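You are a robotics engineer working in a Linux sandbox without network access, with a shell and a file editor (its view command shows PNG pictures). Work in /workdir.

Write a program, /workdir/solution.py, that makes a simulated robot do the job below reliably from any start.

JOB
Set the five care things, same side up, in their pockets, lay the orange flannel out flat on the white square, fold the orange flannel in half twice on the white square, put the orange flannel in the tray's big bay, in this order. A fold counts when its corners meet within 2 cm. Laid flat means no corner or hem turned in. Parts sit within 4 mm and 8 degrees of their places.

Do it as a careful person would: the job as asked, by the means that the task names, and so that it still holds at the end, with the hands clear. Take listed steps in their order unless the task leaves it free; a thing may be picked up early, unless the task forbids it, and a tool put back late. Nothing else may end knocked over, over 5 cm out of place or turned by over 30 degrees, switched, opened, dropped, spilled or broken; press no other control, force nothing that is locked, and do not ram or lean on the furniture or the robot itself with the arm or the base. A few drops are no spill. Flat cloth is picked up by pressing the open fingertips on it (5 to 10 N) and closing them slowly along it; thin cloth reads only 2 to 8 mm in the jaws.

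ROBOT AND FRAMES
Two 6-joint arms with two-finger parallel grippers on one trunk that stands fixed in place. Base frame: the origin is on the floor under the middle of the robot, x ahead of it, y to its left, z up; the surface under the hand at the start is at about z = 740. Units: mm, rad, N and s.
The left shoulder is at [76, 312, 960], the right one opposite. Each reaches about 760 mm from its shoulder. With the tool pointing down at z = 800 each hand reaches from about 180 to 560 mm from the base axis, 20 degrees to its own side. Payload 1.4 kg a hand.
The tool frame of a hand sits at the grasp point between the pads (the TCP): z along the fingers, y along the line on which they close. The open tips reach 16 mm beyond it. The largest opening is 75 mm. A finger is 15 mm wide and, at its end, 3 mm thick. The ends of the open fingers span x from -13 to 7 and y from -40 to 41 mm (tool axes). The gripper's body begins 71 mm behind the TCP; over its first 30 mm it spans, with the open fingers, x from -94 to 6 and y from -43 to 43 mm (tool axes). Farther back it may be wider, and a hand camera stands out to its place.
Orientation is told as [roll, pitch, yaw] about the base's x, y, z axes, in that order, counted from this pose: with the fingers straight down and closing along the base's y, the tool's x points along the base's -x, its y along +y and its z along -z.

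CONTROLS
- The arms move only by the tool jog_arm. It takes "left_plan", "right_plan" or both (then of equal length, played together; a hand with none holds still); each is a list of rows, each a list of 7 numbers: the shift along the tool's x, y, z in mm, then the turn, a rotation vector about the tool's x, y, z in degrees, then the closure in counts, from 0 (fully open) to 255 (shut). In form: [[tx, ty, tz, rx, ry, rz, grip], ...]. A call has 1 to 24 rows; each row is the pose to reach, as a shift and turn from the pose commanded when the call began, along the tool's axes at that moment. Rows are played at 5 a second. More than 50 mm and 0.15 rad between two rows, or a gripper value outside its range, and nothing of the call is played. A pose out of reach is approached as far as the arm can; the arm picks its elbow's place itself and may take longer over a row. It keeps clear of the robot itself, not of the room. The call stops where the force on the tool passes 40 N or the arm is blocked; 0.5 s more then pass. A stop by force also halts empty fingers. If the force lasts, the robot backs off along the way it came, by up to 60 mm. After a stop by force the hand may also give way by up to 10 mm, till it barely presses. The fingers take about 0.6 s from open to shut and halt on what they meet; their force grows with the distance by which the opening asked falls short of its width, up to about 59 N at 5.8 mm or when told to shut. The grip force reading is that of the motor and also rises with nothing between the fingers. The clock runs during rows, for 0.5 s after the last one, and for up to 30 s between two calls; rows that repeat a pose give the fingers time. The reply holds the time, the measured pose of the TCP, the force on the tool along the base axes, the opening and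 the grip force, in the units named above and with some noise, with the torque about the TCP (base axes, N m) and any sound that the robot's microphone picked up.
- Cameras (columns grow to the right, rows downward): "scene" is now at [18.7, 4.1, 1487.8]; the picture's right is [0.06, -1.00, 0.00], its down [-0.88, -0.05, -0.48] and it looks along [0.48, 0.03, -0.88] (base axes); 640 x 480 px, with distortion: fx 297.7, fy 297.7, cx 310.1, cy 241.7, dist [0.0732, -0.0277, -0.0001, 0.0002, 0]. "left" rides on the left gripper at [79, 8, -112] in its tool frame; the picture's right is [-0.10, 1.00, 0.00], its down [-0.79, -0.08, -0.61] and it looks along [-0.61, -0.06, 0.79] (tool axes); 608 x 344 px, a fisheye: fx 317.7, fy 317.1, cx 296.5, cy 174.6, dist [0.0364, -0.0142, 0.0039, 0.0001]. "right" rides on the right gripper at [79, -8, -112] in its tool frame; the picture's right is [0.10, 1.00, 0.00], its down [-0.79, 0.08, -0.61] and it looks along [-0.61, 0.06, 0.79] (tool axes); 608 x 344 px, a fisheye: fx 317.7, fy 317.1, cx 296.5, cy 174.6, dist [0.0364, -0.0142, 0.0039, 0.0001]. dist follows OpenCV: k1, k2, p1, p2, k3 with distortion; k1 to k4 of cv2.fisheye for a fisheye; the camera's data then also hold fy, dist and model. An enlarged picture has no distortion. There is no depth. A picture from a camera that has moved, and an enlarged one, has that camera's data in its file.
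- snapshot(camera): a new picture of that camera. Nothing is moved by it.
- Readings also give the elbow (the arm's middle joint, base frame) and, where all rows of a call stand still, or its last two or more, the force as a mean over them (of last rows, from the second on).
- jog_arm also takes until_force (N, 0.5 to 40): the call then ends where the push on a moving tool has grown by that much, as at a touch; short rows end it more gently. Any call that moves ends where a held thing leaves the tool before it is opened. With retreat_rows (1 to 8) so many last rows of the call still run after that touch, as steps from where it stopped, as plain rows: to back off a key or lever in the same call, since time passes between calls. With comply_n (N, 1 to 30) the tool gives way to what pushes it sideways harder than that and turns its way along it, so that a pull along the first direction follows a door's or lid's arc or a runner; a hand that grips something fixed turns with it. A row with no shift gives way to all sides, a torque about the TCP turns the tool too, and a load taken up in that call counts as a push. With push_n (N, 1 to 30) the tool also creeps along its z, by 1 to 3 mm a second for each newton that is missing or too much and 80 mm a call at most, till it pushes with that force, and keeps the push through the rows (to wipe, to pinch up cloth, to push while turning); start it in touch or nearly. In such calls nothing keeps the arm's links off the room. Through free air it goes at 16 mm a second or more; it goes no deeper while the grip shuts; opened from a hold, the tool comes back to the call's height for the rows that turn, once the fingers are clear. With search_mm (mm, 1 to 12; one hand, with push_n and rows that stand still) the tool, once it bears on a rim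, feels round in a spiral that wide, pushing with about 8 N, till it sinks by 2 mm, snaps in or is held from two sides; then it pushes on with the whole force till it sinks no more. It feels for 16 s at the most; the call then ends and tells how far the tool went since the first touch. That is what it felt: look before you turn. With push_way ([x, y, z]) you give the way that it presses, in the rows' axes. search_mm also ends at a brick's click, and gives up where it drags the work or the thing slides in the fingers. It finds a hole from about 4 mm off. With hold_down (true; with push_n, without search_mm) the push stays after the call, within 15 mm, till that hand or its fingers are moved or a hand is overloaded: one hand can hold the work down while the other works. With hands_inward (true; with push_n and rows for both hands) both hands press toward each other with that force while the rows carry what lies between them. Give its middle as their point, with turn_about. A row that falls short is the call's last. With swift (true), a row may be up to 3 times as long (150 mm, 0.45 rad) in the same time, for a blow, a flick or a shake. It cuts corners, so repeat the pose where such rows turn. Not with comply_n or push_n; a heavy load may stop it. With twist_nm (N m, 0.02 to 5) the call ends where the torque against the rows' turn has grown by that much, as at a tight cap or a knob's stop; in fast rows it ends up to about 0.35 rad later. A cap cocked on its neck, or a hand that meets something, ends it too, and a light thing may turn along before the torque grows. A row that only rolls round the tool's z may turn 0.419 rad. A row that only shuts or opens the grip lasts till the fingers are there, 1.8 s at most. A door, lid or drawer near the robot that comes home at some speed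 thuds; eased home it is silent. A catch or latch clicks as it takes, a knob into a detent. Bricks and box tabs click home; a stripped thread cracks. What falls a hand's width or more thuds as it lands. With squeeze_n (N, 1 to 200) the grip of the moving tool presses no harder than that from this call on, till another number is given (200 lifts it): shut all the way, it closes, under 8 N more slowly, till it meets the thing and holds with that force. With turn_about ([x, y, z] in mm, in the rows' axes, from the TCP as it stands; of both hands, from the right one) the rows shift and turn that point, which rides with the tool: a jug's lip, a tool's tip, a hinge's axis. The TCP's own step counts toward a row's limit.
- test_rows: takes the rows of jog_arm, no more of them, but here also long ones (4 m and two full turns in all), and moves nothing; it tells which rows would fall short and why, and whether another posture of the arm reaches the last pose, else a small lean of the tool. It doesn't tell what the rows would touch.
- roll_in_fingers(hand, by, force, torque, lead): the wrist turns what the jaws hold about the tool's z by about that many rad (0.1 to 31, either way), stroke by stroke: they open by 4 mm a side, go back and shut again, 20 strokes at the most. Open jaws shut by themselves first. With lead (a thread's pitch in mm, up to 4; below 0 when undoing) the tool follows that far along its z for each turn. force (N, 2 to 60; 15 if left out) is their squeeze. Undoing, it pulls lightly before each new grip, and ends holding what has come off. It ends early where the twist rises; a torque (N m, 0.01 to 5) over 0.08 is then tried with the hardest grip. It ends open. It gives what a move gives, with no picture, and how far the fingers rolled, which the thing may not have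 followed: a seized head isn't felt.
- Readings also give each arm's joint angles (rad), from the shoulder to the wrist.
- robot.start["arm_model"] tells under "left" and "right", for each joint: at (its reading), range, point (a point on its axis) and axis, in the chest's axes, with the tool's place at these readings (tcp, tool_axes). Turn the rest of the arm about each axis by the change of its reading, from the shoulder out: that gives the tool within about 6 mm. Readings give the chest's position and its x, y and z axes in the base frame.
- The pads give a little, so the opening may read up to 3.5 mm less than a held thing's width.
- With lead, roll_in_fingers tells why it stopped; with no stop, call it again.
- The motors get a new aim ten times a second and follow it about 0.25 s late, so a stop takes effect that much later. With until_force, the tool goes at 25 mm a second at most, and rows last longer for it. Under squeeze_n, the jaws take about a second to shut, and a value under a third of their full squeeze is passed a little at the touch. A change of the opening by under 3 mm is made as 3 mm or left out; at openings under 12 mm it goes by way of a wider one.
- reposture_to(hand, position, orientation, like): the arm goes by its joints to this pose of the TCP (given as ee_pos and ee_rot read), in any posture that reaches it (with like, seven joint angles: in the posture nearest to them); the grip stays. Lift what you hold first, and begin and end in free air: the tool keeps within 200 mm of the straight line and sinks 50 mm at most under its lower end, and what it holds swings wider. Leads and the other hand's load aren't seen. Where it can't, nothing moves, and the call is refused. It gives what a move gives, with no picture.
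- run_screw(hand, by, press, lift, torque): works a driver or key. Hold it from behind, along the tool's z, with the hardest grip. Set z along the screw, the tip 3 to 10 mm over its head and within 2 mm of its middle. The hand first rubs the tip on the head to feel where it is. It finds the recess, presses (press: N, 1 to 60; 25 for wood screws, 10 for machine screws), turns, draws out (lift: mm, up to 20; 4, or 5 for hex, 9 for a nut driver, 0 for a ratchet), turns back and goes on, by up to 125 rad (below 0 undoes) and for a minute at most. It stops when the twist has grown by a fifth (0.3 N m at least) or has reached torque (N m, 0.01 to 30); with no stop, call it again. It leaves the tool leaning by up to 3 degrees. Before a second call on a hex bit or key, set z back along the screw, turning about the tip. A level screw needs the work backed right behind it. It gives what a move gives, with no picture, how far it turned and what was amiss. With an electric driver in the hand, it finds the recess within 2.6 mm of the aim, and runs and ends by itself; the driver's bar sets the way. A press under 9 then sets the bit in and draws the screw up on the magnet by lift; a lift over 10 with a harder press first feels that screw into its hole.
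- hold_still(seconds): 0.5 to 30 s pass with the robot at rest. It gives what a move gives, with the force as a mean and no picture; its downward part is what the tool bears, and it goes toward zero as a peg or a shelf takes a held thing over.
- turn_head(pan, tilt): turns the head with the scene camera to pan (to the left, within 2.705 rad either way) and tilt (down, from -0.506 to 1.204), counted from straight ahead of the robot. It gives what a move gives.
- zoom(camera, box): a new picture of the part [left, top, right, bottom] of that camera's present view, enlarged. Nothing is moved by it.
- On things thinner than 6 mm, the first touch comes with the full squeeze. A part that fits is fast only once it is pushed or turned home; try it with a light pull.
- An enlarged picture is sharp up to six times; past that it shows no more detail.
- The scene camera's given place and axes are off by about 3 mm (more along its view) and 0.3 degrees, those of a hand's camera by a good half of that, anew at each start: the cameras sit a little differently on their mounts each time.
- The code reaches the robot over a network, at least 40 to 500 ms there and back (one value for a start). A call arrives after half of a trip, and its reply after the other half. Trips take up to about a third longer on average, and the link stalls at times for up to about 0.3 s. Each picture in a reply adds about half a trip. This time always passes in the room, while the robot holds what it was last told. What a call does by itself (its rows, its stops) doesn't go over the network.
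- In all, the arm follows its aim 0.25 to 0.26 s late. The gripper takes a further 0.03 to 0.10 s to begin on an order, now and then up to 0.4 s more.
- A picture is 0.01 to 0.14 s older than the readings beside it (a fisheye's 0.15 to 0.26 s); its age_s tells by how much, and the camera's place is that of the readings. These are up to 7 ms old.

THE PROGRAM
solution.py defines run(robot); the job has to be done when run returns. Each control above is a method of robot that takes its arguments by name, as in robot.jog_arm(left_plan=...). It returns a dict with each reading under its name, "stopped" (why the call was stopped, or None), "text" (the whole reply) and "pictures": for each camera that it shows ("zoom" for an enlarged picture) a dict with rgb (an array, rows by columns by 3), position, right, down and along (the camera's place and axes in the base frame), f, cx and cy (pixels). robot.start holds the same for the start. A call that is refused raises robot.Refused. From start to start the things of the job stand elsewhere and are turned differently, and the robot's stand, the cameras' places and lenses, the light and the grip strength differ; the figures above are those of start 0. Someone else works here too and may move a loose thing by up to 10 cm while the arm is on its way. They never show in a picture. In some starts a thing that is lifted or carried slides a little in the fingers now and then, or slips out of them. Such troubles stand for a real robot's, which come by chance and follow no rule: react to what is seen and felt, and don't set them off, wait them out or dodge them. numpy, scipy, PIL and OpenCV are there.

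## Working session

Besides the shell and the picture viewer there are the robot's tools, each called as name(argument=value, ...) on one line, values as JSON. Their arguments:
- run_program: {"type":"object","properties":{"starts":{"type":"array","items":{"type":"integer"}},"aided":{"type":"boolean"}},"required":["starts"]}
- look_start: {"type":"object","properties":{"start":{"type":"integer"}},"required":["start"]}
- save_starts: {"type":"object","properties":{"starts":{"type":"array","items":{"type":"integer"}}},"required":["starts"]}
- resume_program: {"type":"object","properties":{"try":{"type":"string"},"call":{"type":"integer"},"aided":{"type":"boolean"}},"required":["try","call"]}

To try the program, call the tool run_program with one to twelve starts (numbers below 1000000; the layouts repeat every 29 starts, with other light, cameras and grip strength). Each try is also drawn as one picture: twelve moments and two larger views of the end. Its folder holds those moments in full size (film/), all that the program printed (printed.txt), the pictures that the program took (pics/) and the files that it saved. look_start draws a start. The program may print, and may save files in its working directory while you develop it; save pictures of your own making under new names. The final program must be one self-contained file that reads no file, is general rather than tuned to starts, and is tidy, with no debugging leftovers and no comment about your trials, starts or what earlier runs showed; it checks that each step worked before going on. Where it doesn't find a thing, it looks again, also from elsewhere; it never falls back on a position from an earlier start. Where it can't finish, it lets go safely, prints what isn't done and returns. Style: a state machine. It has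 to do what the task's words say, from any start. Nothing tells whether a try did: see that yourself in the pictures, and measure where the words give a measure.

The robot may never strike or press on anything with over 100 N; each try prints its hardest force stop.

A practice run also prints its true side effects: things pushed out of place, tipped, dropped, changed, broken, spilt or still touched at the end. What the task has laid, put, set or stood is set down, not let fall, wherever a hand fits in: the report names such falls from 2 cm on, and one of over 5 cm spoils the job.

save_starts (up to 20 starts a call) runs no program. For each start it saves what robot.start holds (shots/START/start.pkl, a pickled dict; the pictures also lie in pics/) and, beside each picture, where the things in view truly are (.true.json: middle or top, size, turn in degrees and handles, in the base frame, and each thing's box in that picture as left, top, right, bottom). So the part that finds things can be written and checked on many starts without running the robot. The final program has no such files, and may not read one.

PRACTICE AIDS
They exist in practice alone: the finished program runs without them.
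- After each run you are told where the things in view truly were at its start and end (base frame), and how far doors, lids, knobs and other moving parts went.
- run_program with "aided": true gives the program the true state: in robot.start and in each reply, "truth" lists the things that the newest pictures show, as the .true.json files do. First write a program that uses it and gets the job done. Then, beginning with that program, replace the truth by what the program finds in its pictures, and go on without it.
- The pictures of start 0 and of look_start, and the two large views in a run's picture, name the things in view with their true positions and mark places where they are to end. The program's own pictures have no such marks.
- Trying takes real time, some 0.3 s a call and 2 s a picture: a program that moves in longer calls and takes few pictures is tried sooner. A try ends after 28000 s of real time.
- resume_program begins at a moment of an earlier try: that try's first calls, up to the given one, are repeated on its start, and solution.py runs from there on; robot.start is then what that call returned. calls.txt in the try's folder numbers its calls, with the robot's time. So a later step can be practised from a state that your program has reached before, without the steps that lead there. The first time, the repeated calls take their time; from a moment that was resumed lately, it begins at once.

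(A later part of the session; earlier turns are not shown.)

View /workdir/v/o.png

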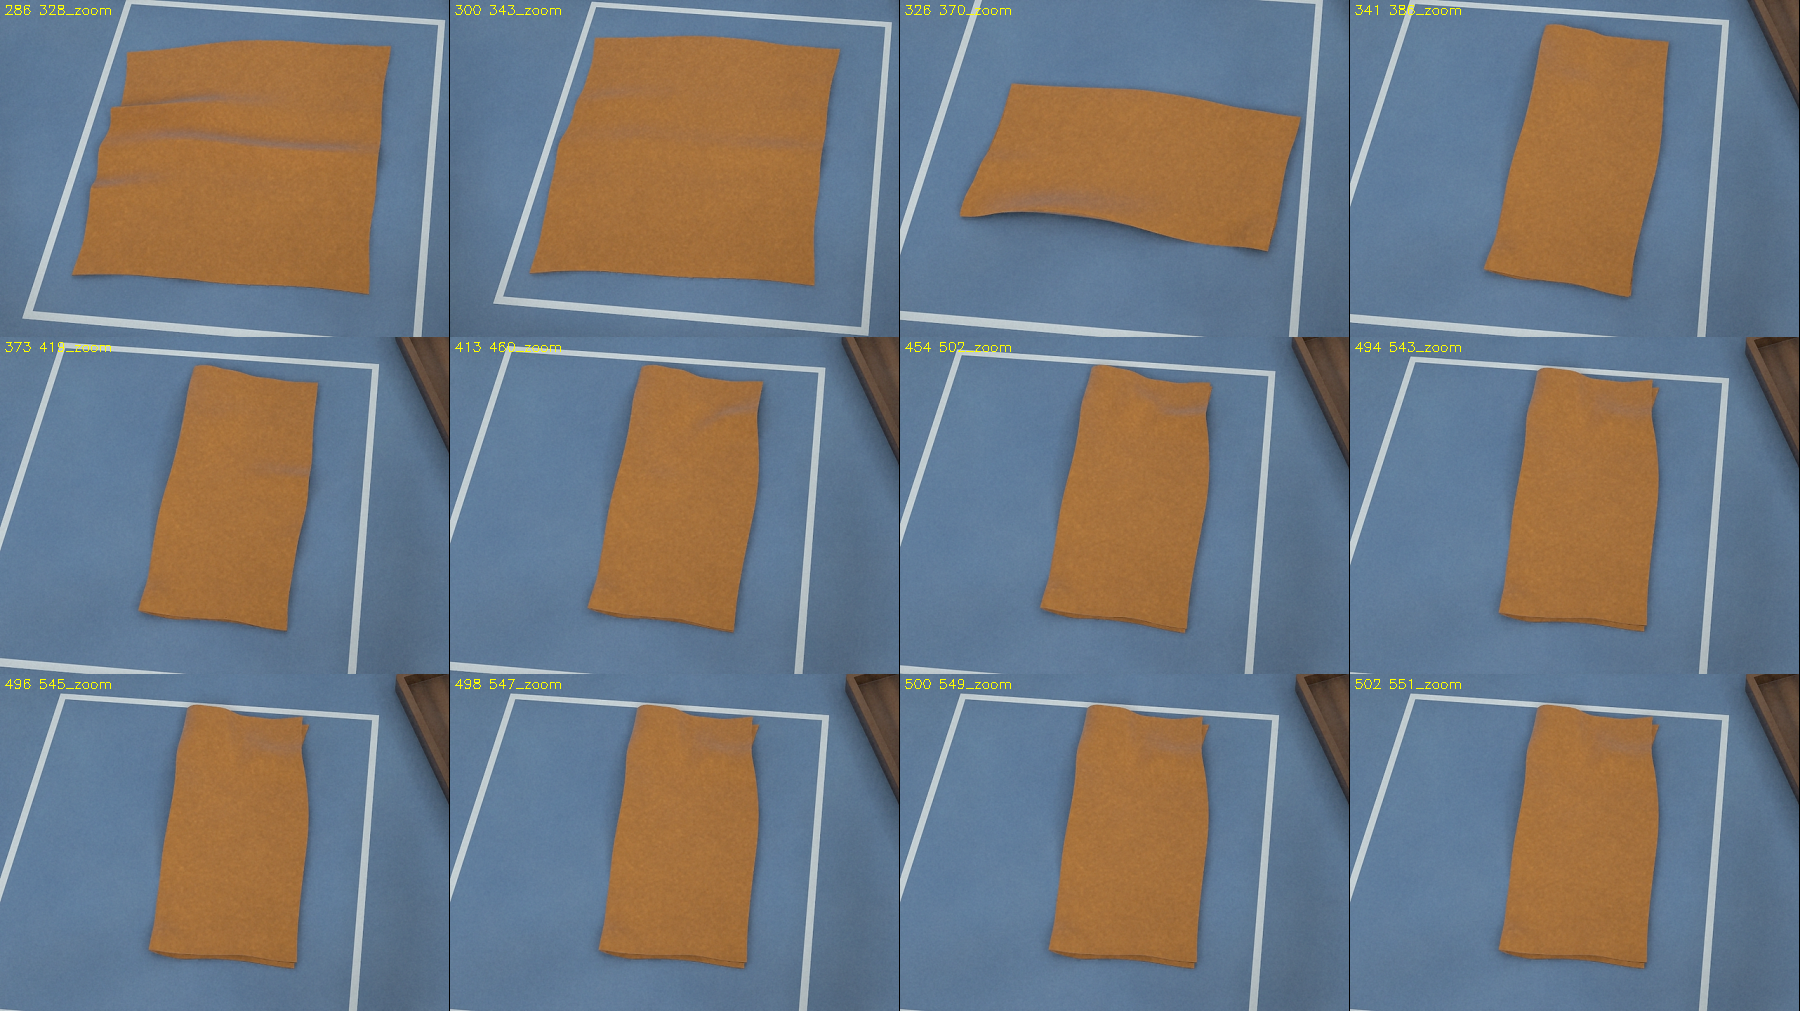

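```bash
cd /workdir; wc -l src/*.py solution.py; cat src/n_second.py
```

```text
   119 src/a_geom.py
    79 src/b_kin.py
   174 src/c_edges.py
   122 src/d_shapes.py
   309 src/e_arm.py
   186 src/f_scene.py
   372 src/g_plan.py
   123 src/h_survey.py
   174 src/i_hands.py
   213 src/j_porter.py
   103 src/k_flannel.py
   148 src/l_scoop.py
   259 src/m_folder.py
   271 src/n_second.py
   210 src/z_main.py
  3001 solution.py
  5863 total
class HemWork(ClothWork):
    """Clamps hems that lie on each other at the flannel's right side, near a corner.

    GAPS: the openings through which the left hand gathers them, BACK from their edge; STEP: how much lower its outer
    finger is held, to bear hard enough to take the lowest layer along; FLAP and BITE: how far from the corner and
    how deep the hems are clamped; LEAST: the jaws' reading that shows them to be caught."""

    GAPS, BACK, STEP, FLAP, BITE, LEAST = (68, 49, 42), 25.0, 2.0, 20.0, 20.0, 1.5

    def straddle(self, edge, way, outward, inset):
        """Set the left hand's open fingertips on the flannel, the outer one so far inside its edge."""
        arm, point = self.left, edge - outward * (inset + self.GAPS[0] / 2)
        tool = nudged(fingertips(point, 0, angle_of(-way), 0.65), [0, 0, 0, *(across(outward) * self.STEP / self.GAPS[0])], point)
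        arm.grip = counts(self.GAPS[0])
        self.hands.travel({arm: shifted(tool, UP * 30)}, 4)
        self.hands.sight(arm, arm.picture(), rough=True)
        self.hands.press({arm: tool}, 3)

    def bear_down(self, way, force):
        """Press the left hand's fingertips down, and a little along the way, since they lean against it."""
        arm = self.left
        for give in (0.15, 0.2, 0.25, 0.3, 0.35):
            note('borne', arm.force, arm.torque)  #D
            if arm.force[2] > force - 4:
                break
            arm.play([shifted(arm.aim, (way * 0.9 - UP) * give * (force - arm.force[2]))] * 2)

    def gather(self, gap, outward, lead=0.0):
        """Close or open the left hand's fingers by the outer one alone, which keeps its height and takes the flannel
        along. lead: how much farther out the hand is told to go, for the play in its joints."""
        arm = self.left
        for _ in range(3):
            gaps, tip = np.linspace(arm.opening, gap, 6)[[1, 2, 3, 4, 5, 5]], apply(arm.aim, TIP)
            moves = [[*(outward * (lead + (g - arm.opening) / 2)), *(across(outward) * self.STEP * (1 / g - 1 / arm.opening))] for g in gaps]
            stopped = arm.play([nudged(arm.aim, move, tip) for move in moves], [counts(g) for g in gaps])
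            note('gathered', arm.opening, arm.tip, arm.force, stopped)  #D
            if not stopped or abs(arm.opening - gap) < 3:
                break

    def clamp_hems(self, flannel, corner, tries):
        """The left hand gathers the hems into an arch, the right one slides a finger in, and the left one lets the
        arch out again. The right one then slides along toward the corner and shuts."""
        left, way = self.left, across(flannel.along)
        outward, corner = unit(flannel.along * Flannel.CORNERS[corner, 0]), flannel.corners[corner]
        hem = flannel.reach_from(corner - outward * self.FLAP, -way)
        scoop = Scoop.find(self.table, self.right, hem, way)
        if scoop is None:
            raise Trouble("the flannel is out of reach")
        self.straddle(flannel.reach_from(hem + way * self.BACK, outward), way, outward, (10, 14, 7)[tries % 3])
        force = min(27, 18 + 3 * tries)
        for gap in self.GAPS[1:]:
            self.bear_down(way, force)
            self.gather(gap, outward)
            hem = level(left.tip) - way * self.BACK
            if gap == self.GAPS[1]:
                scoop.touch_down(self.hands, hem + across(way) * 6 - scoop.way * 20)
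            door, height = scoop.opening_in(hem, gap / 2 - 11)
            if height > 6:
                door = scoop.enter(door, self.BITE / 2)
                break
        self.bear_down(way, force)
        self.gather(self.GAPS[0] - 8, outward, 5)
        if height > 6:
            scoop.slide(door + scoop.way * self.BITE)
        self.hands.lift_off([left], 25)
        self.hands.back_off(left, 55)
        if height <= 6:
            raise Trouble("the flannel's hems did not rise")
        scoop.slide(level(scoop.tip) + outward * max(0.0, (corner - scoop.tip) @ outward - self.FLAP) + way * 2)
        if not scoop.clamp(self.LEAST):
            raise Trouble("the flannel's hems were not caught")
        if FILM: tipshot(scoop.arm, 60)  #D
        return scoop


class SecondFold(HemWork):
    """Clamps both far corners of the doubled flannel and turns that end over, like a page, onto the near end."""

    def best_places(self):
        """Places on the square for the doubled flannel, first those at which the hands have most room."""
        middle = self.table.square[:3, 3]
        places = [level([np.clip(392, middle[0] - 35, middle[0] + 35), middle[1] + aside]) for aside in range(-45, 90, 10)]

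        def awkwardness(place):
            scoops = [Scoop.find(self.table, self.right, place + [108, aside, 0], toward(math.pi / 2), [0]) for aside in (-58, -70)]
            return math.inf if None in scoops else scoops[1].dip + abs(place[1] - 125) / 1000

        return sorted(places, key=awkwardness)

    def lies_ready(self, flannel, spare):
        """Whether it lies lengthwise, with room for the right hand at its hems."""
        corners = flannel.corners
        length = corners[1:3].mean(0) - corners[[0, 3]].mean(0)
        return (np.linalg.norm(length) > flannel.SIDE - 16 - spare and abs(angle_of(length)) < 0.13 + spare / 100
                and np.linalg.norm(flannel.middle - self.best_places()[0]) < 25 + spare)

    def turn_strip(self, flannel):
        """Draw both ends round and apart till it lies lengthwise, with the hems toward the right hand."""
        corners = flannel.corners
        length = max(corners[2:].mean(0) - corners[:2].mean(0), corners[1:3].mean(0) - corners[[0, 3]].mean(0), key=np.linalg.norm)
        holds = flannel.middle + np.outer([1, -1], length / 2 - unit(length) * 26)
        self.swing(holds, flannel.middle, self.best_places(), -angle_of(length) * 1.07,
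                   2 + max(0.0, flannel.SIDE - np.linalg.norm(length)) / 2)

    def try_lifting(self, scoop, inward):
        """Raise the clamped hems for a look beneath them, and set them down again."""
        self.carry([{scoop.arm: scoop.pose(scoop.place + inward * 7, 36)}], 10, 2)
        missed = scoop.leaves_layer()
        self.carry([{scoop.arm: scoop.pose(scoop.place, 3)}], 10, 2)
        if missed:
            raise Trouble("one of the flannel's hems was missed")

    def clamp_crease(self, flannel, along):
        """The left hand clamps the crease near the far corner. Gives the scoop, and the flannel as it lay before."""
        way = across(along)
        crease = flannel.reach_from(flannel.corners[2] - along * self.FLAP, way)
        scoop = Scoop.find(self.table, self.left, crease, -way)
        for depth in (18, 24, 30) if scoop else ():
            self.left.grip = counts(scoop.GAPE)
            self.hands.travel({self.left: scoop.pose(crease - scoop.way * 30, 30, opening=scoop.GAPE)}, 1, 45)
            flannel = self.look()
            crease = flannel.reach_from(flannel.corners[2] - along * self.FLAP, way)
            scoop.touch_down(self.hands, crease - scoop.way * 18)
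            scoop.slide(crease + scoop.way * depth)
            if scoop.clamp(1.0):
                return scoop, flannel
            self.let_go(self.left)
        raise Trouble("the flannel's crease was not caught")

    def page(self, scoop, start, end):
        """The poses in which a clamp goes over in an arch and turns upside down, as far as the arm allows."""
        arm, radius, tools = scoop.arm, np.linalg.norm(end - start) / 2, []
        options = sorted(itertools.product(np.arange(0, 0.6, 0.05), np.arange(0, 1.4, 0.1), (0, 0.1, -0.1, 0.2, -0.2, 0.3, -0.3)),
                         key=lambda option: np.sum((np.array(option) * [2, 1, 2.5]) ** 2))
        for angle in np.arange(1, 13) / 12 * math.pi:
            reach = radius * (1 - 0.1 * abs(math.sin(2 * angle))) - 6 * math.sin(angle)
            point = (start + end) / 2 - unit(end - start) * reach * math.cos(angle)
            height = 3 + 1.6 * angle + reach * math.sin(angle)
            for steeper, less, turn in options:
                tool = scoop.rolled(point, height, 0.52 - 0.3 * math.sin(angle) + steeper, arm.sign * (angle - less), turn)
                lowest = apply(tool, hand_points(5, 46))[:, 2].min() - TABLE - scoop.floor
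                if lowest > min(height - 6, 14) and hand_is_clear(self.table, arm, tool, 20, 19):
                    tools.append(tool)
                    if angle > 3 or abs(angle - 1.57) < 0.1: note('page', arm.side, steeper, less, turn)  #D
                    break
            else:
                raise Trouble("the flannel is out of reach")
        return tools

    def fold(self, flannel, tries):
        corners, along = flannel.corners, flannel.along
        way, width = across(along), np.linalg.norm(corners[3] - corners[0])
        hems = self.clamp_hems(flannel, 1, tries)
        self.try_lifting(hems, way - along)
        crease, flannel = self.clamp_crease(flannel, along)
        flaps = [(corners[1] - hems.tip) @ along + 5, (flannel.corners[2] - crease.tip) @ along - 4]
        slack = width - self.BITE - 16 - (crease.tip - hems.tip) @ way
        self.left.move(crease.pose(level(crease.tip) + way * np.clip(slack, 0, 25), 4), step=6, rest=2)
        scoops = [hems, crease]
        starts = [level(scoop.tip) for scoop in scoops]
        note('flaps', width, slack, np.array(flaps), 'true', ((truly() - starts[0]) @ np.array([along, way]).T).round())  #D
        ends = [near + along * flap + way * depth for near, flap, depth in zip(flannel.corners[[0, 3]], flaps, (self.BITE, -16))]
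        ends[1] = ends[0] + unit(ends[1] - ends[0]) * np.linalg.norm(starts[1] - starts[0])
        pages = [self.page(scoop, start, end) for scoop, start, end in zip(scoops, starts, ends)]
        stations = [{self.right: first, self.left: second} for first, second in zip(*pages)]
        home = {arm: arm.tool for arm in stations[0]}
        try:
            self.carry(stations[:3], 14, 3)
            if hems.leaves_layer():
                raise Trouble("one of the flannel's hems was missed")
        except Trouble:
            self.hands.together({arm: [station[arm] for station in (stations[1], stations[0], home)] for arm in home}, 14, 2)
            raise
        self.carry(stations[3:], 14, 2)
        self.make_up_lag(stations[-1])
        if FILM: snap(corners[[0, 3]].mean(0) + along * 50, 120)  #D
        self.let_go(*home)


class Stower(HemWork):
    """Takes the folded flannel by its corners with the right hand, and lays it in the tray's bay."""

    LEAST = 2.4
    LIFT = ((8, 0, 40, 0.6), (35, 0, 90, 0.8), (60, 0, 140, 1.0), (60, 0, 190, 1.0))
    TOW = np.array([(72, 0, 190, 1.0), (72, 0, 150, 1.0), (62, 0, 122, 1.0), (38, 4, 96, 0.9), (10, 14, 66, 0.8),
                    (-17, 28, 38, 0.7), (-31, 37, 19, 0.7), (-37, 42, 11, 0.7)])

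    @classmethod
    def tows(cls, table, arm, margin):
        """The ways to lay the hanging flannel in the bay, each as its awkwardness and its poses."""
        for turn, share, quarter in itertools.product((0, 0.15, -0.15, 0.3, -0.3), (1, 0.6), (0, 1, -1)):
            scoop = Scoop(arm, wrap(yaw_of(table.tray), math.pi / 2) + quarter * math.pi / 2 + turn)
            tools = scoop.track(table, level(apply(table.tray, BAY_CENTRE)), cls.TOW * [1, share, 1, 1], margin)
            if tools:
                dips = np.arcsin([-tool[2, 2] for tool in tools])
                yield np.abs(dips - cls.TOW[:, 3]).sum() + 3 * abs(turn) - share, tools

    @classmethod
    def reaches_bay(cls, table, arm, spare=12.0):
        """Whether the bay will be in reach, with some spare, when all things sit in their pockets."""
        full = copy.copy(table)
        full.tray = shifted(table.tray, toward(arm.bearing(table.tray[:3, 3])) * spare)
        full.things = [Thing(kind, full.pocket_pose(pocket), pocket) for kind in KINDS for pocket in kind.pockets]
        return any(cls.tows(full, arm, 11))

    def way_in(self):
        """The poses that lay the flannel in the bay best."""
        tows = list(self.tows(self.table, self.right, 11)) or list(self.tows(self.table, self.right, 5))
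        if not tows:
            raise Trouble("the bay is out of reach")
        note('tow', min(tows, key=lambda tow: tow[0])[0], len(tows))  #D
        return min(tows, key=lambda tow: tow[0])[1]

    def awkwardness(self, corner, along):
        """How hard it is for the right hand to take the flannel up by a corner at this place."""
        scoop = Scoop.find(self.table, self.right, corner + along * self.FLAP, across(along))
        if scoop is None or not scoop.track(self.table, corner + along * self.FLAP + scoop.way * 22, self.LIFT, 11):
            return math.inf
        return scoop.dip + abs(scoop.heading - angle_of(across(along))) / 2

    def lies_ready(self, flannel, spare):
        return self.awkwardness(flannel.corners[0], flannel.along) < 0.49 + spare

    def draw_near(self, flannel):
        """Draw the flannel under the open left hand to where the right hand has room at its side."""
        middle, turn = flannel.middle, -flannel.turn
        places = sorted((level([x, y]) for x in range(345, 440, 15) for y in range(90, 241, 30)), key=lambda place: np.linalg.norm(place - middle) / 2000
                        + max(self.awkwardness(place + [x, -70, 0], toward(0)) for x in (-75, -50)))
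        spins = ([fingertips(middle + (place - middle) * s, 0, flannel.turn + yaw + turn * s) for s in np.linspace(0, 1, 5)]
                 for place in places for yaw in (math.pi / 4, -math.pi / 4))
        spin = next((tools for tools in spins if all(hand_is_clear(self.table, self.left, tool, 75) for tool in tools)), None)
        if spin is None:
            raise Trouble("the flannel is out of reach")
        self.left.grip = counts(75)
        self.draw_along({self.left: spin}, 8)

    def stow(self, flannel, tries):
        tow = self.way_in()
        scoop = self.clamp_hems(flannel, 0, tries)
        self.hands.park(self.left)
        lift = scoop.track(self.table, level(scoop.tip), self.LIFT, 5)
        if lift is None:
            raise Trouble("the flannel is out of reach")
        self.carry([{self.right: lift[0]}], 10, 3)
        if scoop.leaves_layer():
            raise Trouble("a layer of the flannel was missed")
        self.carry([{self.right: tool} for tool in lift[1:]], 16, 1)
        if FILM: snap(self.right.tip, 120)  #D
        self.carry([{self.right: tow[0]}], 22, 4)
        self.carry([{self.right: tool} for tool in tow[1:4]], 12, 1)
        if FILM: snap(self.right.tip, 140)  #D
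        self.carry([{self.right: tool} for tool in tow[4:]], 12, 2)
        self.make_up_lag({self.right: tow[-1]})
        note('towed', self.right.tip - apply(tow[-1], TIP), self.right.force)  #D
        if FILM: snap(self.right.tip, 140)  #D
        self.let_go(self.right)

    def out_of_bay(self, flannel):
        """The shift that would bring all of the flannel inside the bay's walls."""
        points = apply(inverse(self.table.tray), flannel.view.on_plane(flannel.pixels, TABLE + BAY_FLOOR + 8)) - BAY_CENTRE
        beyond = np.maximum(np.array([points.max(0), -points.min(0)])[:, :2] - np.array(BAY_SIZE) / 2, 0)
        return self.table.tray[:3, :2] @ (beyond[1] - beyond[0])

    def nudge(self, flannel, shift):
        """Draw the flannel a little farther into the bay, by its leading side."""
        start = flannel.middle + unit(shift) * 25
        drag = self.stroke(self.right, start, start + shift + unit(shift) * 10)
        if drag is None:
            raise Trouble("the flannel is out of reach")
        drag.tool = shifted(drag.tool, UP * (BAY_FLOOR + 8))
        self.hands.draw([drag], 7)
```

```bash
cd /workdir; cat src/l_scoop.py; cat src/z_main.py
```

```text
def fingertips(point, height, yaw, tilt=0.0, lean=0.0):
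    R = tool_axes(yaw, tilt, lean)
    return pose(R, level(point, height) - R @ TIP)


def hands_apart(one, other):
    """The gap between two shut hands at these poses."""
    return np.linalg.norm(apply(one, hand_points(5))[:, None] - apply(other, hand_points(5)), axis=-1).min()


def arm_line(arm, tool):
    """Points along the middle of the arm's two long links, when the hand is at a pose within its reach."""
    shoulder, elbow, wrist = arm.kin.chain(arm.easy_joints(tool, 0.0))[1][1:4]
    return np.vstack([np.linspace(shoulder, elbow, 8), np.linspace(elbow, wrist, 12)])


def hand_is_clear(table, arm, tool, opening=5, margin=9, fold=math.pi):
    """Whether the arm reaches the pose with its elbow folded no more than told, clear of the robot,
    and with the hand clear of all but the table and the flannel."""
    q = arm.easy_joints(tool, 0.52)
    if q is None or q[2] > fold or np.linalg.norm(np.maximum(arm.kin.chain(q)[1][3, ::2] - [PLATFORM_EDGE, PLATFORM_TOP], 0)) < 58:
        return False
    points = np.maximum(apply(tool, hand_points(opening, 46)), [0, -np.inf, TABLE + BAY_FLOOR + margin + 1])
    return table.clearance(points, "cloth") > margin


def orange_at(view, points):
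    """At which of the points of a grid a hand's camera sees the flannel."""
    colours = tints(view)
    return from_above(view, np.float32(colours[..., 0] - colours[..., 1]), points) > 0.9


class Scoop:
    """A hand that holds the flannel's edge flat, with one finger under it and one on it.

    heading: the way the fingers point, with the hand's camera toward the robot's middle;
    dip: how steeply they point down with the jaws open. As the jaws shut, they must point down more."""

    GAPE, FINGER = 58.0, 2.85

    def __init__(self, arm, heading, dip=0.33):
        self.arm, self.heading, self.side, self.dip = arm, heading, arm.sign, dip
        self.way, self.floor, self.place = toward(heading), 0.0, None

    @classmethod
    def find(cls, table, arm, point, way, turns=(0, 0.1, -0.1, 0.2, -0.2, 0.3, -0.3)):
        """A scoop that can slide under the flannel's edge at the point, as near as may be along the way; or None."""
        places = ((-20, 0, 0, cls.GAPE), (-20, 0, 30, cls.GAPE), (22, 10, 0, cls.GAPE), (22, -10, 0, cls.GAPE), (22, 0, 2, 3))
        options = itertools.product((0.33, 0.38, 0.45, 0.53, 0.62, 0.72), turns)
        for dip, turn in sorted(options, key=lambda option: option[0] + abs(option[1]) / 2):
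            scoop = cls(arm, angle_of(way) + turn, dip)
            if all(hand_is_clear(table, arm, scoop.pose(point + scoop.way * depth + across(way) * aside, height, opening=gap), gap)
                   for depth, aside, height, gap in places):
                return scoop
        return None

    def pose(self, point, height, dip=None, opening=3.0, turn=0.0):
        """The tool's pose with the lower fingertip over the point."""
        heading, dip = self.heading + turn, dip or self.dip + 0.18 * (1 - opening / self.GAPE)
        return fingertips(point + toward(heading) * math.sin(dip) * opening / 2, self.floor + height + math.cos(dip) * opening / 2,
                          heading + self.side * math.pi / 2, 0, self.side * (dip - math.pi / 2))

    def rolled(self, point, height, dip, roll, turn):
        """The pose of the shut jaws, rolled about the fingers."""
        tool = self.pose(point, height, dip, turn=turn)
        R = tool[:3, :3] @ rot_z(roll)
        return pose(R, apply(tool, TIP) - R @ TIP)

    def track(self, table, point, stations, margin):
        """Clear poses of the shut jaws at stations about the point (ahead, to the left, height, best dip); or None.
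        Where they have to dip more, they leave room beneath for the flannel's bend."""
        tools = []
        for run, aside, height, best in stations:
            options = (self.pose(point + self.way * run + across(self.way) * aside, height + 18 * max(0.0, dip - best), dip)
                       for dip in sorted(np.arange(0.3, 1.25, 0.1), key=lambda dip: abs(dip - best)))
            tools.append(next((tool for tool in options if hand_is_clear(table, self.arm, tool, 12, margin, 2.84)), None))
            if tools[-1] is None:
                return None
        return tools

    @property
    def tip(self):
        """The lower fingertip."""
        tips = apply(self.arm.tool, TIP + np.outer([-0.5, 0.5], [0, self.arm.opening, 0]))
        return tips[tips[:, 2].argmin()]

    def work_jaws(self, opening):
        """Open or close the jaws while the lower finger stays just over the table."""
        arm, gaps = self.arm, np.linspace(self.arm.opening, opening, 9)[[1, 2, 3, 4, 5, 6, 7, 8, 8]]
        heights = np.linspace(self.tip[2] - TABLE - self.floor, 2, 4)[[1, 2] + [3] * 7]
        tools = [self.pose(level(self.tip), height, opening=max(3.0, gap)) for height, gap in zip(heights, gaps)]
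        arm.play([arm.kin.forward(arm.need_joints(tool)) for tool in tools], [counts(gap) for gap in gaps])

    def touch_down(self, hands, point):
        """Set the lower fingertip on the table."""
        self.arm.grip = counts(self.GAPE)
        hands.press({self.arm: self.pose(point, 0, opening=self.GAPE)}, 2)
        self.floor = self.tip[2] - TABLE

    def slide(self, *points):
        """Slide the lower fingertip along the table; gives how far it lags behind the last point."""
        arm = self.arm
        stopped = arm.move(*[self.pose(point, 0, opening=arm.opening) for point in points], step=4, rest=2, push_n=2, push_way=arm.down())
        note('slid', stopped, self.floor, (self.tip - points[-1]) @ self.way, (self.tip - points[-1]) @ across(self.way), arm.force)  #D
        if FILM[2:]: tipshot(arm, 60)  #D
        if stopped:
            raise Trouble(stopped)
        return level(points[-1]) - level(self.tip)

    def enter(self, door, depth):
        """Slide the finger in at a point of the flannel's edge; gives that point as it has to be aimed at."""
        lag = self.slide(door - self.way * 21, door - self.way * 9)
        self.slide(door + lag - self.way * 5, door + lag + self.way * depth)
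        return door + lag

    def opening_in(self, edge, reach):
        """The place within reach of a point of the flannel's edge at which that stands highest off the table, and the height."""
        view, way, edge = self.arm.picture(), self.way, level(edge, self.floor - self.FINGER)
        spots, heights, eye = np.arange(-36, 37.0), np.arange(-14, 26, 0.5), view.T[:3, 3]
        for _ in range(3):
            profile = heights[orange_at(view, edge + spots[:, None, None] * across(way) + heights[:, None] * UP).argmax(1)]
            if (profile > heights[0]).sum() < 20:
                raise Trouble("the flannel is not where it was")
            ray = edge + UP * np.percentile(profile[profile > heights[0]], 15) - eye
            edge = edge + way * ((eye + ray * (edge[2] - eye[2]) / ray[2] - edge) @ way)
        room = np.convolve(profile, np.ones(11) / 11, "same")
        best = np.where(np.abs(spots) <= reach, room, -np.inf).argmax()
        note('opening', spots[best], room[best], profile[::4], (edge - self.tip) @ way)  #D
        return edge + across(way) * spots[best], room[best]

    def clamp(self, least):
        """Shut the jaws just over the table; gives whether they hold cloth that is at least this thick."""
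        for attempt in range(3):
            if attempt:
                self.work_jaws(26)
            self.work_jaws(least + 5)
            self.arm.shut()
            if self.arm.opening < least + 5:
                break
        self.place = level(self.tip)
        return self.arm.opening > least

    def leaves_layer(self):
        """Whether some of the flannel still lies on the table where the clamp has been raised from it."""
        ahead, aside = np.arange(2, 37.0, 2)[:, None, None], np.arange(-2, 18.0, 2)[:, None]
        orange = orange_at(self.arm.picture(), self.place + ahead * self.way - aside * self.side * across(self.way))
        note('beneath', orange.mean(), self.arm.opening)  #D
        return orange.mean() > 0.15
class Stuck(Exception):
    """The job can't be finished."""


class Job:
    """The state machine. Each state is a method that gives the next state, or None at the end."""

    STEPS = ("set the care things in their pockets", "lay the flannel out flat", "fold the flannel once",
             "fold the flannel again", "put the flannel in the bay", "put the tray back")
    VIEWS = ((0.0, 1.1), (0.25, 1.0), (-0.25, 1.0), (0.0, 0.9), (0.1, 1.15), (-0.1, 1.05))

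    def __init__(self, robot):
        self.link = Link(robot)
        self.head, self.hands = Head(self.link), Hands(self.link, None)
        self.table = self.survey = self.step = self.flannel = self.tray_before = None
        self.done, self.counts, self.drawn, self.retry = 0, collections.Counter(), np.zeros(3), self.find

    def count(self, what, limit, complaint):
        """Count one more try at something; gives the number of earlier ones."""
        self.counts[what] += 1
        if self.counts[what] > limit:
            raise Stuck(complaint)
        return self.counts[what] - 1

    def run(self, state=None):
        state = state or self.find
        while state:
            note('STATE', state.__name__, self.link.last['time_s'])  #D
            stage(self, state)  #D
            try:
                state = state()
            except (Trouble, self.link.robot.Refused) as trouble:
                note('TROUBLE', trouble)  #D
                print(f"Trouble: {trouble}.")
                state = self.look_elsewhere if isinstance(trouble, Missing) else self.recover
            except Stuck as reason:
                note('STUCK', reason)  #D
                print(f"Not done: {'; '.join(self.STEPS[self.done:])} ({reason}).")
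                state = self.stop

    def recover(self):
        """Let go of the flannel after trouble, and take up the work from a new look."""
        self.count("trouble", 25, "there was too much trouble")
        if self.table:
            ClothWork(self.hands, self.head).give_up()
        return self.retry

    def stop(self):
        with contextlib.suppress(Trouble, self.link.robot.Refused):
            if self.table:
                ClothWork(self.hands, self.head).give_up()
            self.hands.park()

    def look_elsewhere(self):
        """Turn the head another way, for something that is not to be seen."""
        self.recover()
        view = self.VIEWS[self.count("view", len(self.VIEWS), "something is not to be found")]
        self.hands.park()
        self.head.turn(*view, self.table and self.table.square)
        return self.retry

    def find(self):
        """Find the tray and the square, and let the arms learn their errors."""
        self.hands.park()
        self.table = self.hands.table = Table(*self.head.find_fixtures())
        self.survey = Survey(self.head, self.table)
        self.survey.all()
        for arm in self.hands.arms:
            self.hands.calibrate(arm)
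        self.retry = self.look
        return self.plan

    def look(self):
        self.hands.park()
        self.survey.all()
        if self.tray_before is not None:
            self.drawn += self.table.tray[:3, 3] - self.tray_before[:3, 3]
            self.tray_before = None
        return self.plan

    def plan(self):
        """Choose the next move with the care things or the tray."""
        self.count("plan", 36, "the care things do not get into their pockets")
        planner, right = Planner(self.table, self.hands.arms), self.hands.right
        things = sorted((thing for thing in self.table.things if not thing.pocket), key=lambda thing: KINDS.index(thing.kind.upright))
        if not things and len(self.table.things) < sum(len(kind.pockets) for kind in KINDS):
            raise Missing("a care thing is not to be seen")
        self.step = None
        if self.table.bay_empty and not Stower.reaches_bay(self.table, right):
            self.step = planner.draw_tray(lambda after: Stower.reaches_bay(after.table, right, 25))
        elif not things and (not self.table.bay_empty or Stower.reaches_bay(planner.with_tray_moved(-self.drawn).table, right, 25)):
            self.step = planner.tray_back(-self.drawn)
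        self.step = self.step or planner.next_step(things)
        if self.step:
            self.hands.park(*[arm for arm in self.hands.arms if arm is not self.step.arm])
            return self.carry if isinstance(self.step, Leg) else self.drag
        if things:
            self.count("no way", 2, "a care thing is out of reach")
            return self.look
        self.done = max(self.done, 1)
        return self.examine if self.table.bay_empty else self.finish

    def carry(self):
        leg = self.step
        note('LEG', leg.thing.kind.name, leg.arm.side, leg.grasps[0].tilt, leg.grasps[0].across, leg.pocket, leg.thing.T[:2, 3], leg.goal[:2, 3], leg.cost)  #D
        porter = Porter(self.hands, leg)
        try:
            porter.run()
        except Trouble as trouble:
            note('TROUBLE', trouble)  #D
            print(f"Trouble: {trouble}.")
            if porter.hold is None:
                self.table.mishaps.append((porter.origin[:2, 3], leg.headings[0]))
            porter.give_up()
        return self.look

    def drag(self):
        drag, table = self.step, self.table
        note('DRAG', drag.thing and drag.thing.kind.name, drag.on_top, drag.arm.side, drag.tool[:3, 3], drag.tool[:3, 2], drag.shift, drag.outcome[:2, 3])  #D
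        if drag.thing:
            table.mishaps.append((drag.thing.T[:2, 3], None))
            drag.thing.sure = False
        else:
            self.tray_before = table.tray
        if drag.on_top:
            self.hands.draw([drag], 5)
        else:
            self.hands.shove(drag)
        if drag.thing:
            drag.thing.T = drag.outcome
        else:
            table.move_tray(drag.outcome)
        return self.look

    def examine(self):
        """Look at the flannel, check by its shape how far it has got, and choose the next step."""
        self.retry = self.examine
        self.hands.park()
        flannel = self.flannel = ClothWork(self.hands, self.head).look()
        if self.done >= 4 and self.table.on_tray(flannel.middle):
            return self.check_bay
        if self.done >= 3 and flannel.is_folded(2):
            self.done = 4
            return self.stow
        if self.done >= 2 and flannel.is_folded(1):
            self.done = 3
            return self.fold_again
        if self.done >= 3 and flannel.area < 0.7 * flannel.SIDE ** 2:
            self.done = 2
            raise Stuck("the folds have come out of shape")
        self.done = 1
        return self.spread

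    def spread(self):
        spare = 8 * (self.count("spread", 20, "the flannel does not come to lie flat") >= 4)
        spreader = Spreader(self.hands, self.head)
        if not spreader.on_its_place(self.flannel, spare):
            spreader.draw_to_place(self.flannel)
        elif not self.flannel.is_flat(8):
            spreader.stretch(self.flannel)
        else:
            self.done = 2
            return self.fold_once
        return self.examine

    def fold_once(self):
        tries = self.count("fold", 8, "the flannel is not pinched up evenly")
        FirstFold(self.hands, self.head).fold(self.flannel, (55, 50, 60, 46)[tries % 4], 10 + tries)
        return self.examine

    def fold_again(self):
        folder = SecondFold(self.hands, self.head)
        if folder.lies_ready(self.flannel, 6 * self.counts["turn"]):
            folder.fold(self.flannel, self.count("fold again", 8, "the flannel's corners are not caught"))
        else:
            self.count("turn", 6, "the flannel can't be turned")
            folder.turn_strip(self.flannel)
        return self.examine

    def stow(self):
        self.survey.tray()
        stower = Stower(self.hands, self.head)
        if stower.lies_ready(self.flannel, 0.08 * self.counts["draw"]):
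            stower.stow(self.flannel, self.count("stow", 7, "the folded flannel is not caught"))
        else:
            self.count("draw", 4, "the folded flannel can't be drawn within reach")
            stower.draw_near(self.flannel)
        return self.examine

    def check_bay(self):
        """Check that the flannel lies within the bay's walls; then have a last look at everything."""
        self.survey.tray()
        stower = Stower(self.hands, self.head)
        shift = stower.out_of_bay(self.flannel)
        note('out of bay', shift)  #D
        if np.linalg.norm(shift) > 6:
            self.count("nudge", 3, "the flannel sticks out of the bay")
            stower.nudge(self.flannel, shift)
            return self.examine
        self.done, self.table.bay_empty, self.retry = 5, False, self.look
        return self.look

    def finish(self):
        if np.linalg.norm(self.drawn) > 45:
            raise Stuck("no hand gets at the tray")
        print("The job is done.")


def run(robot):
    Job(robot).run()
```

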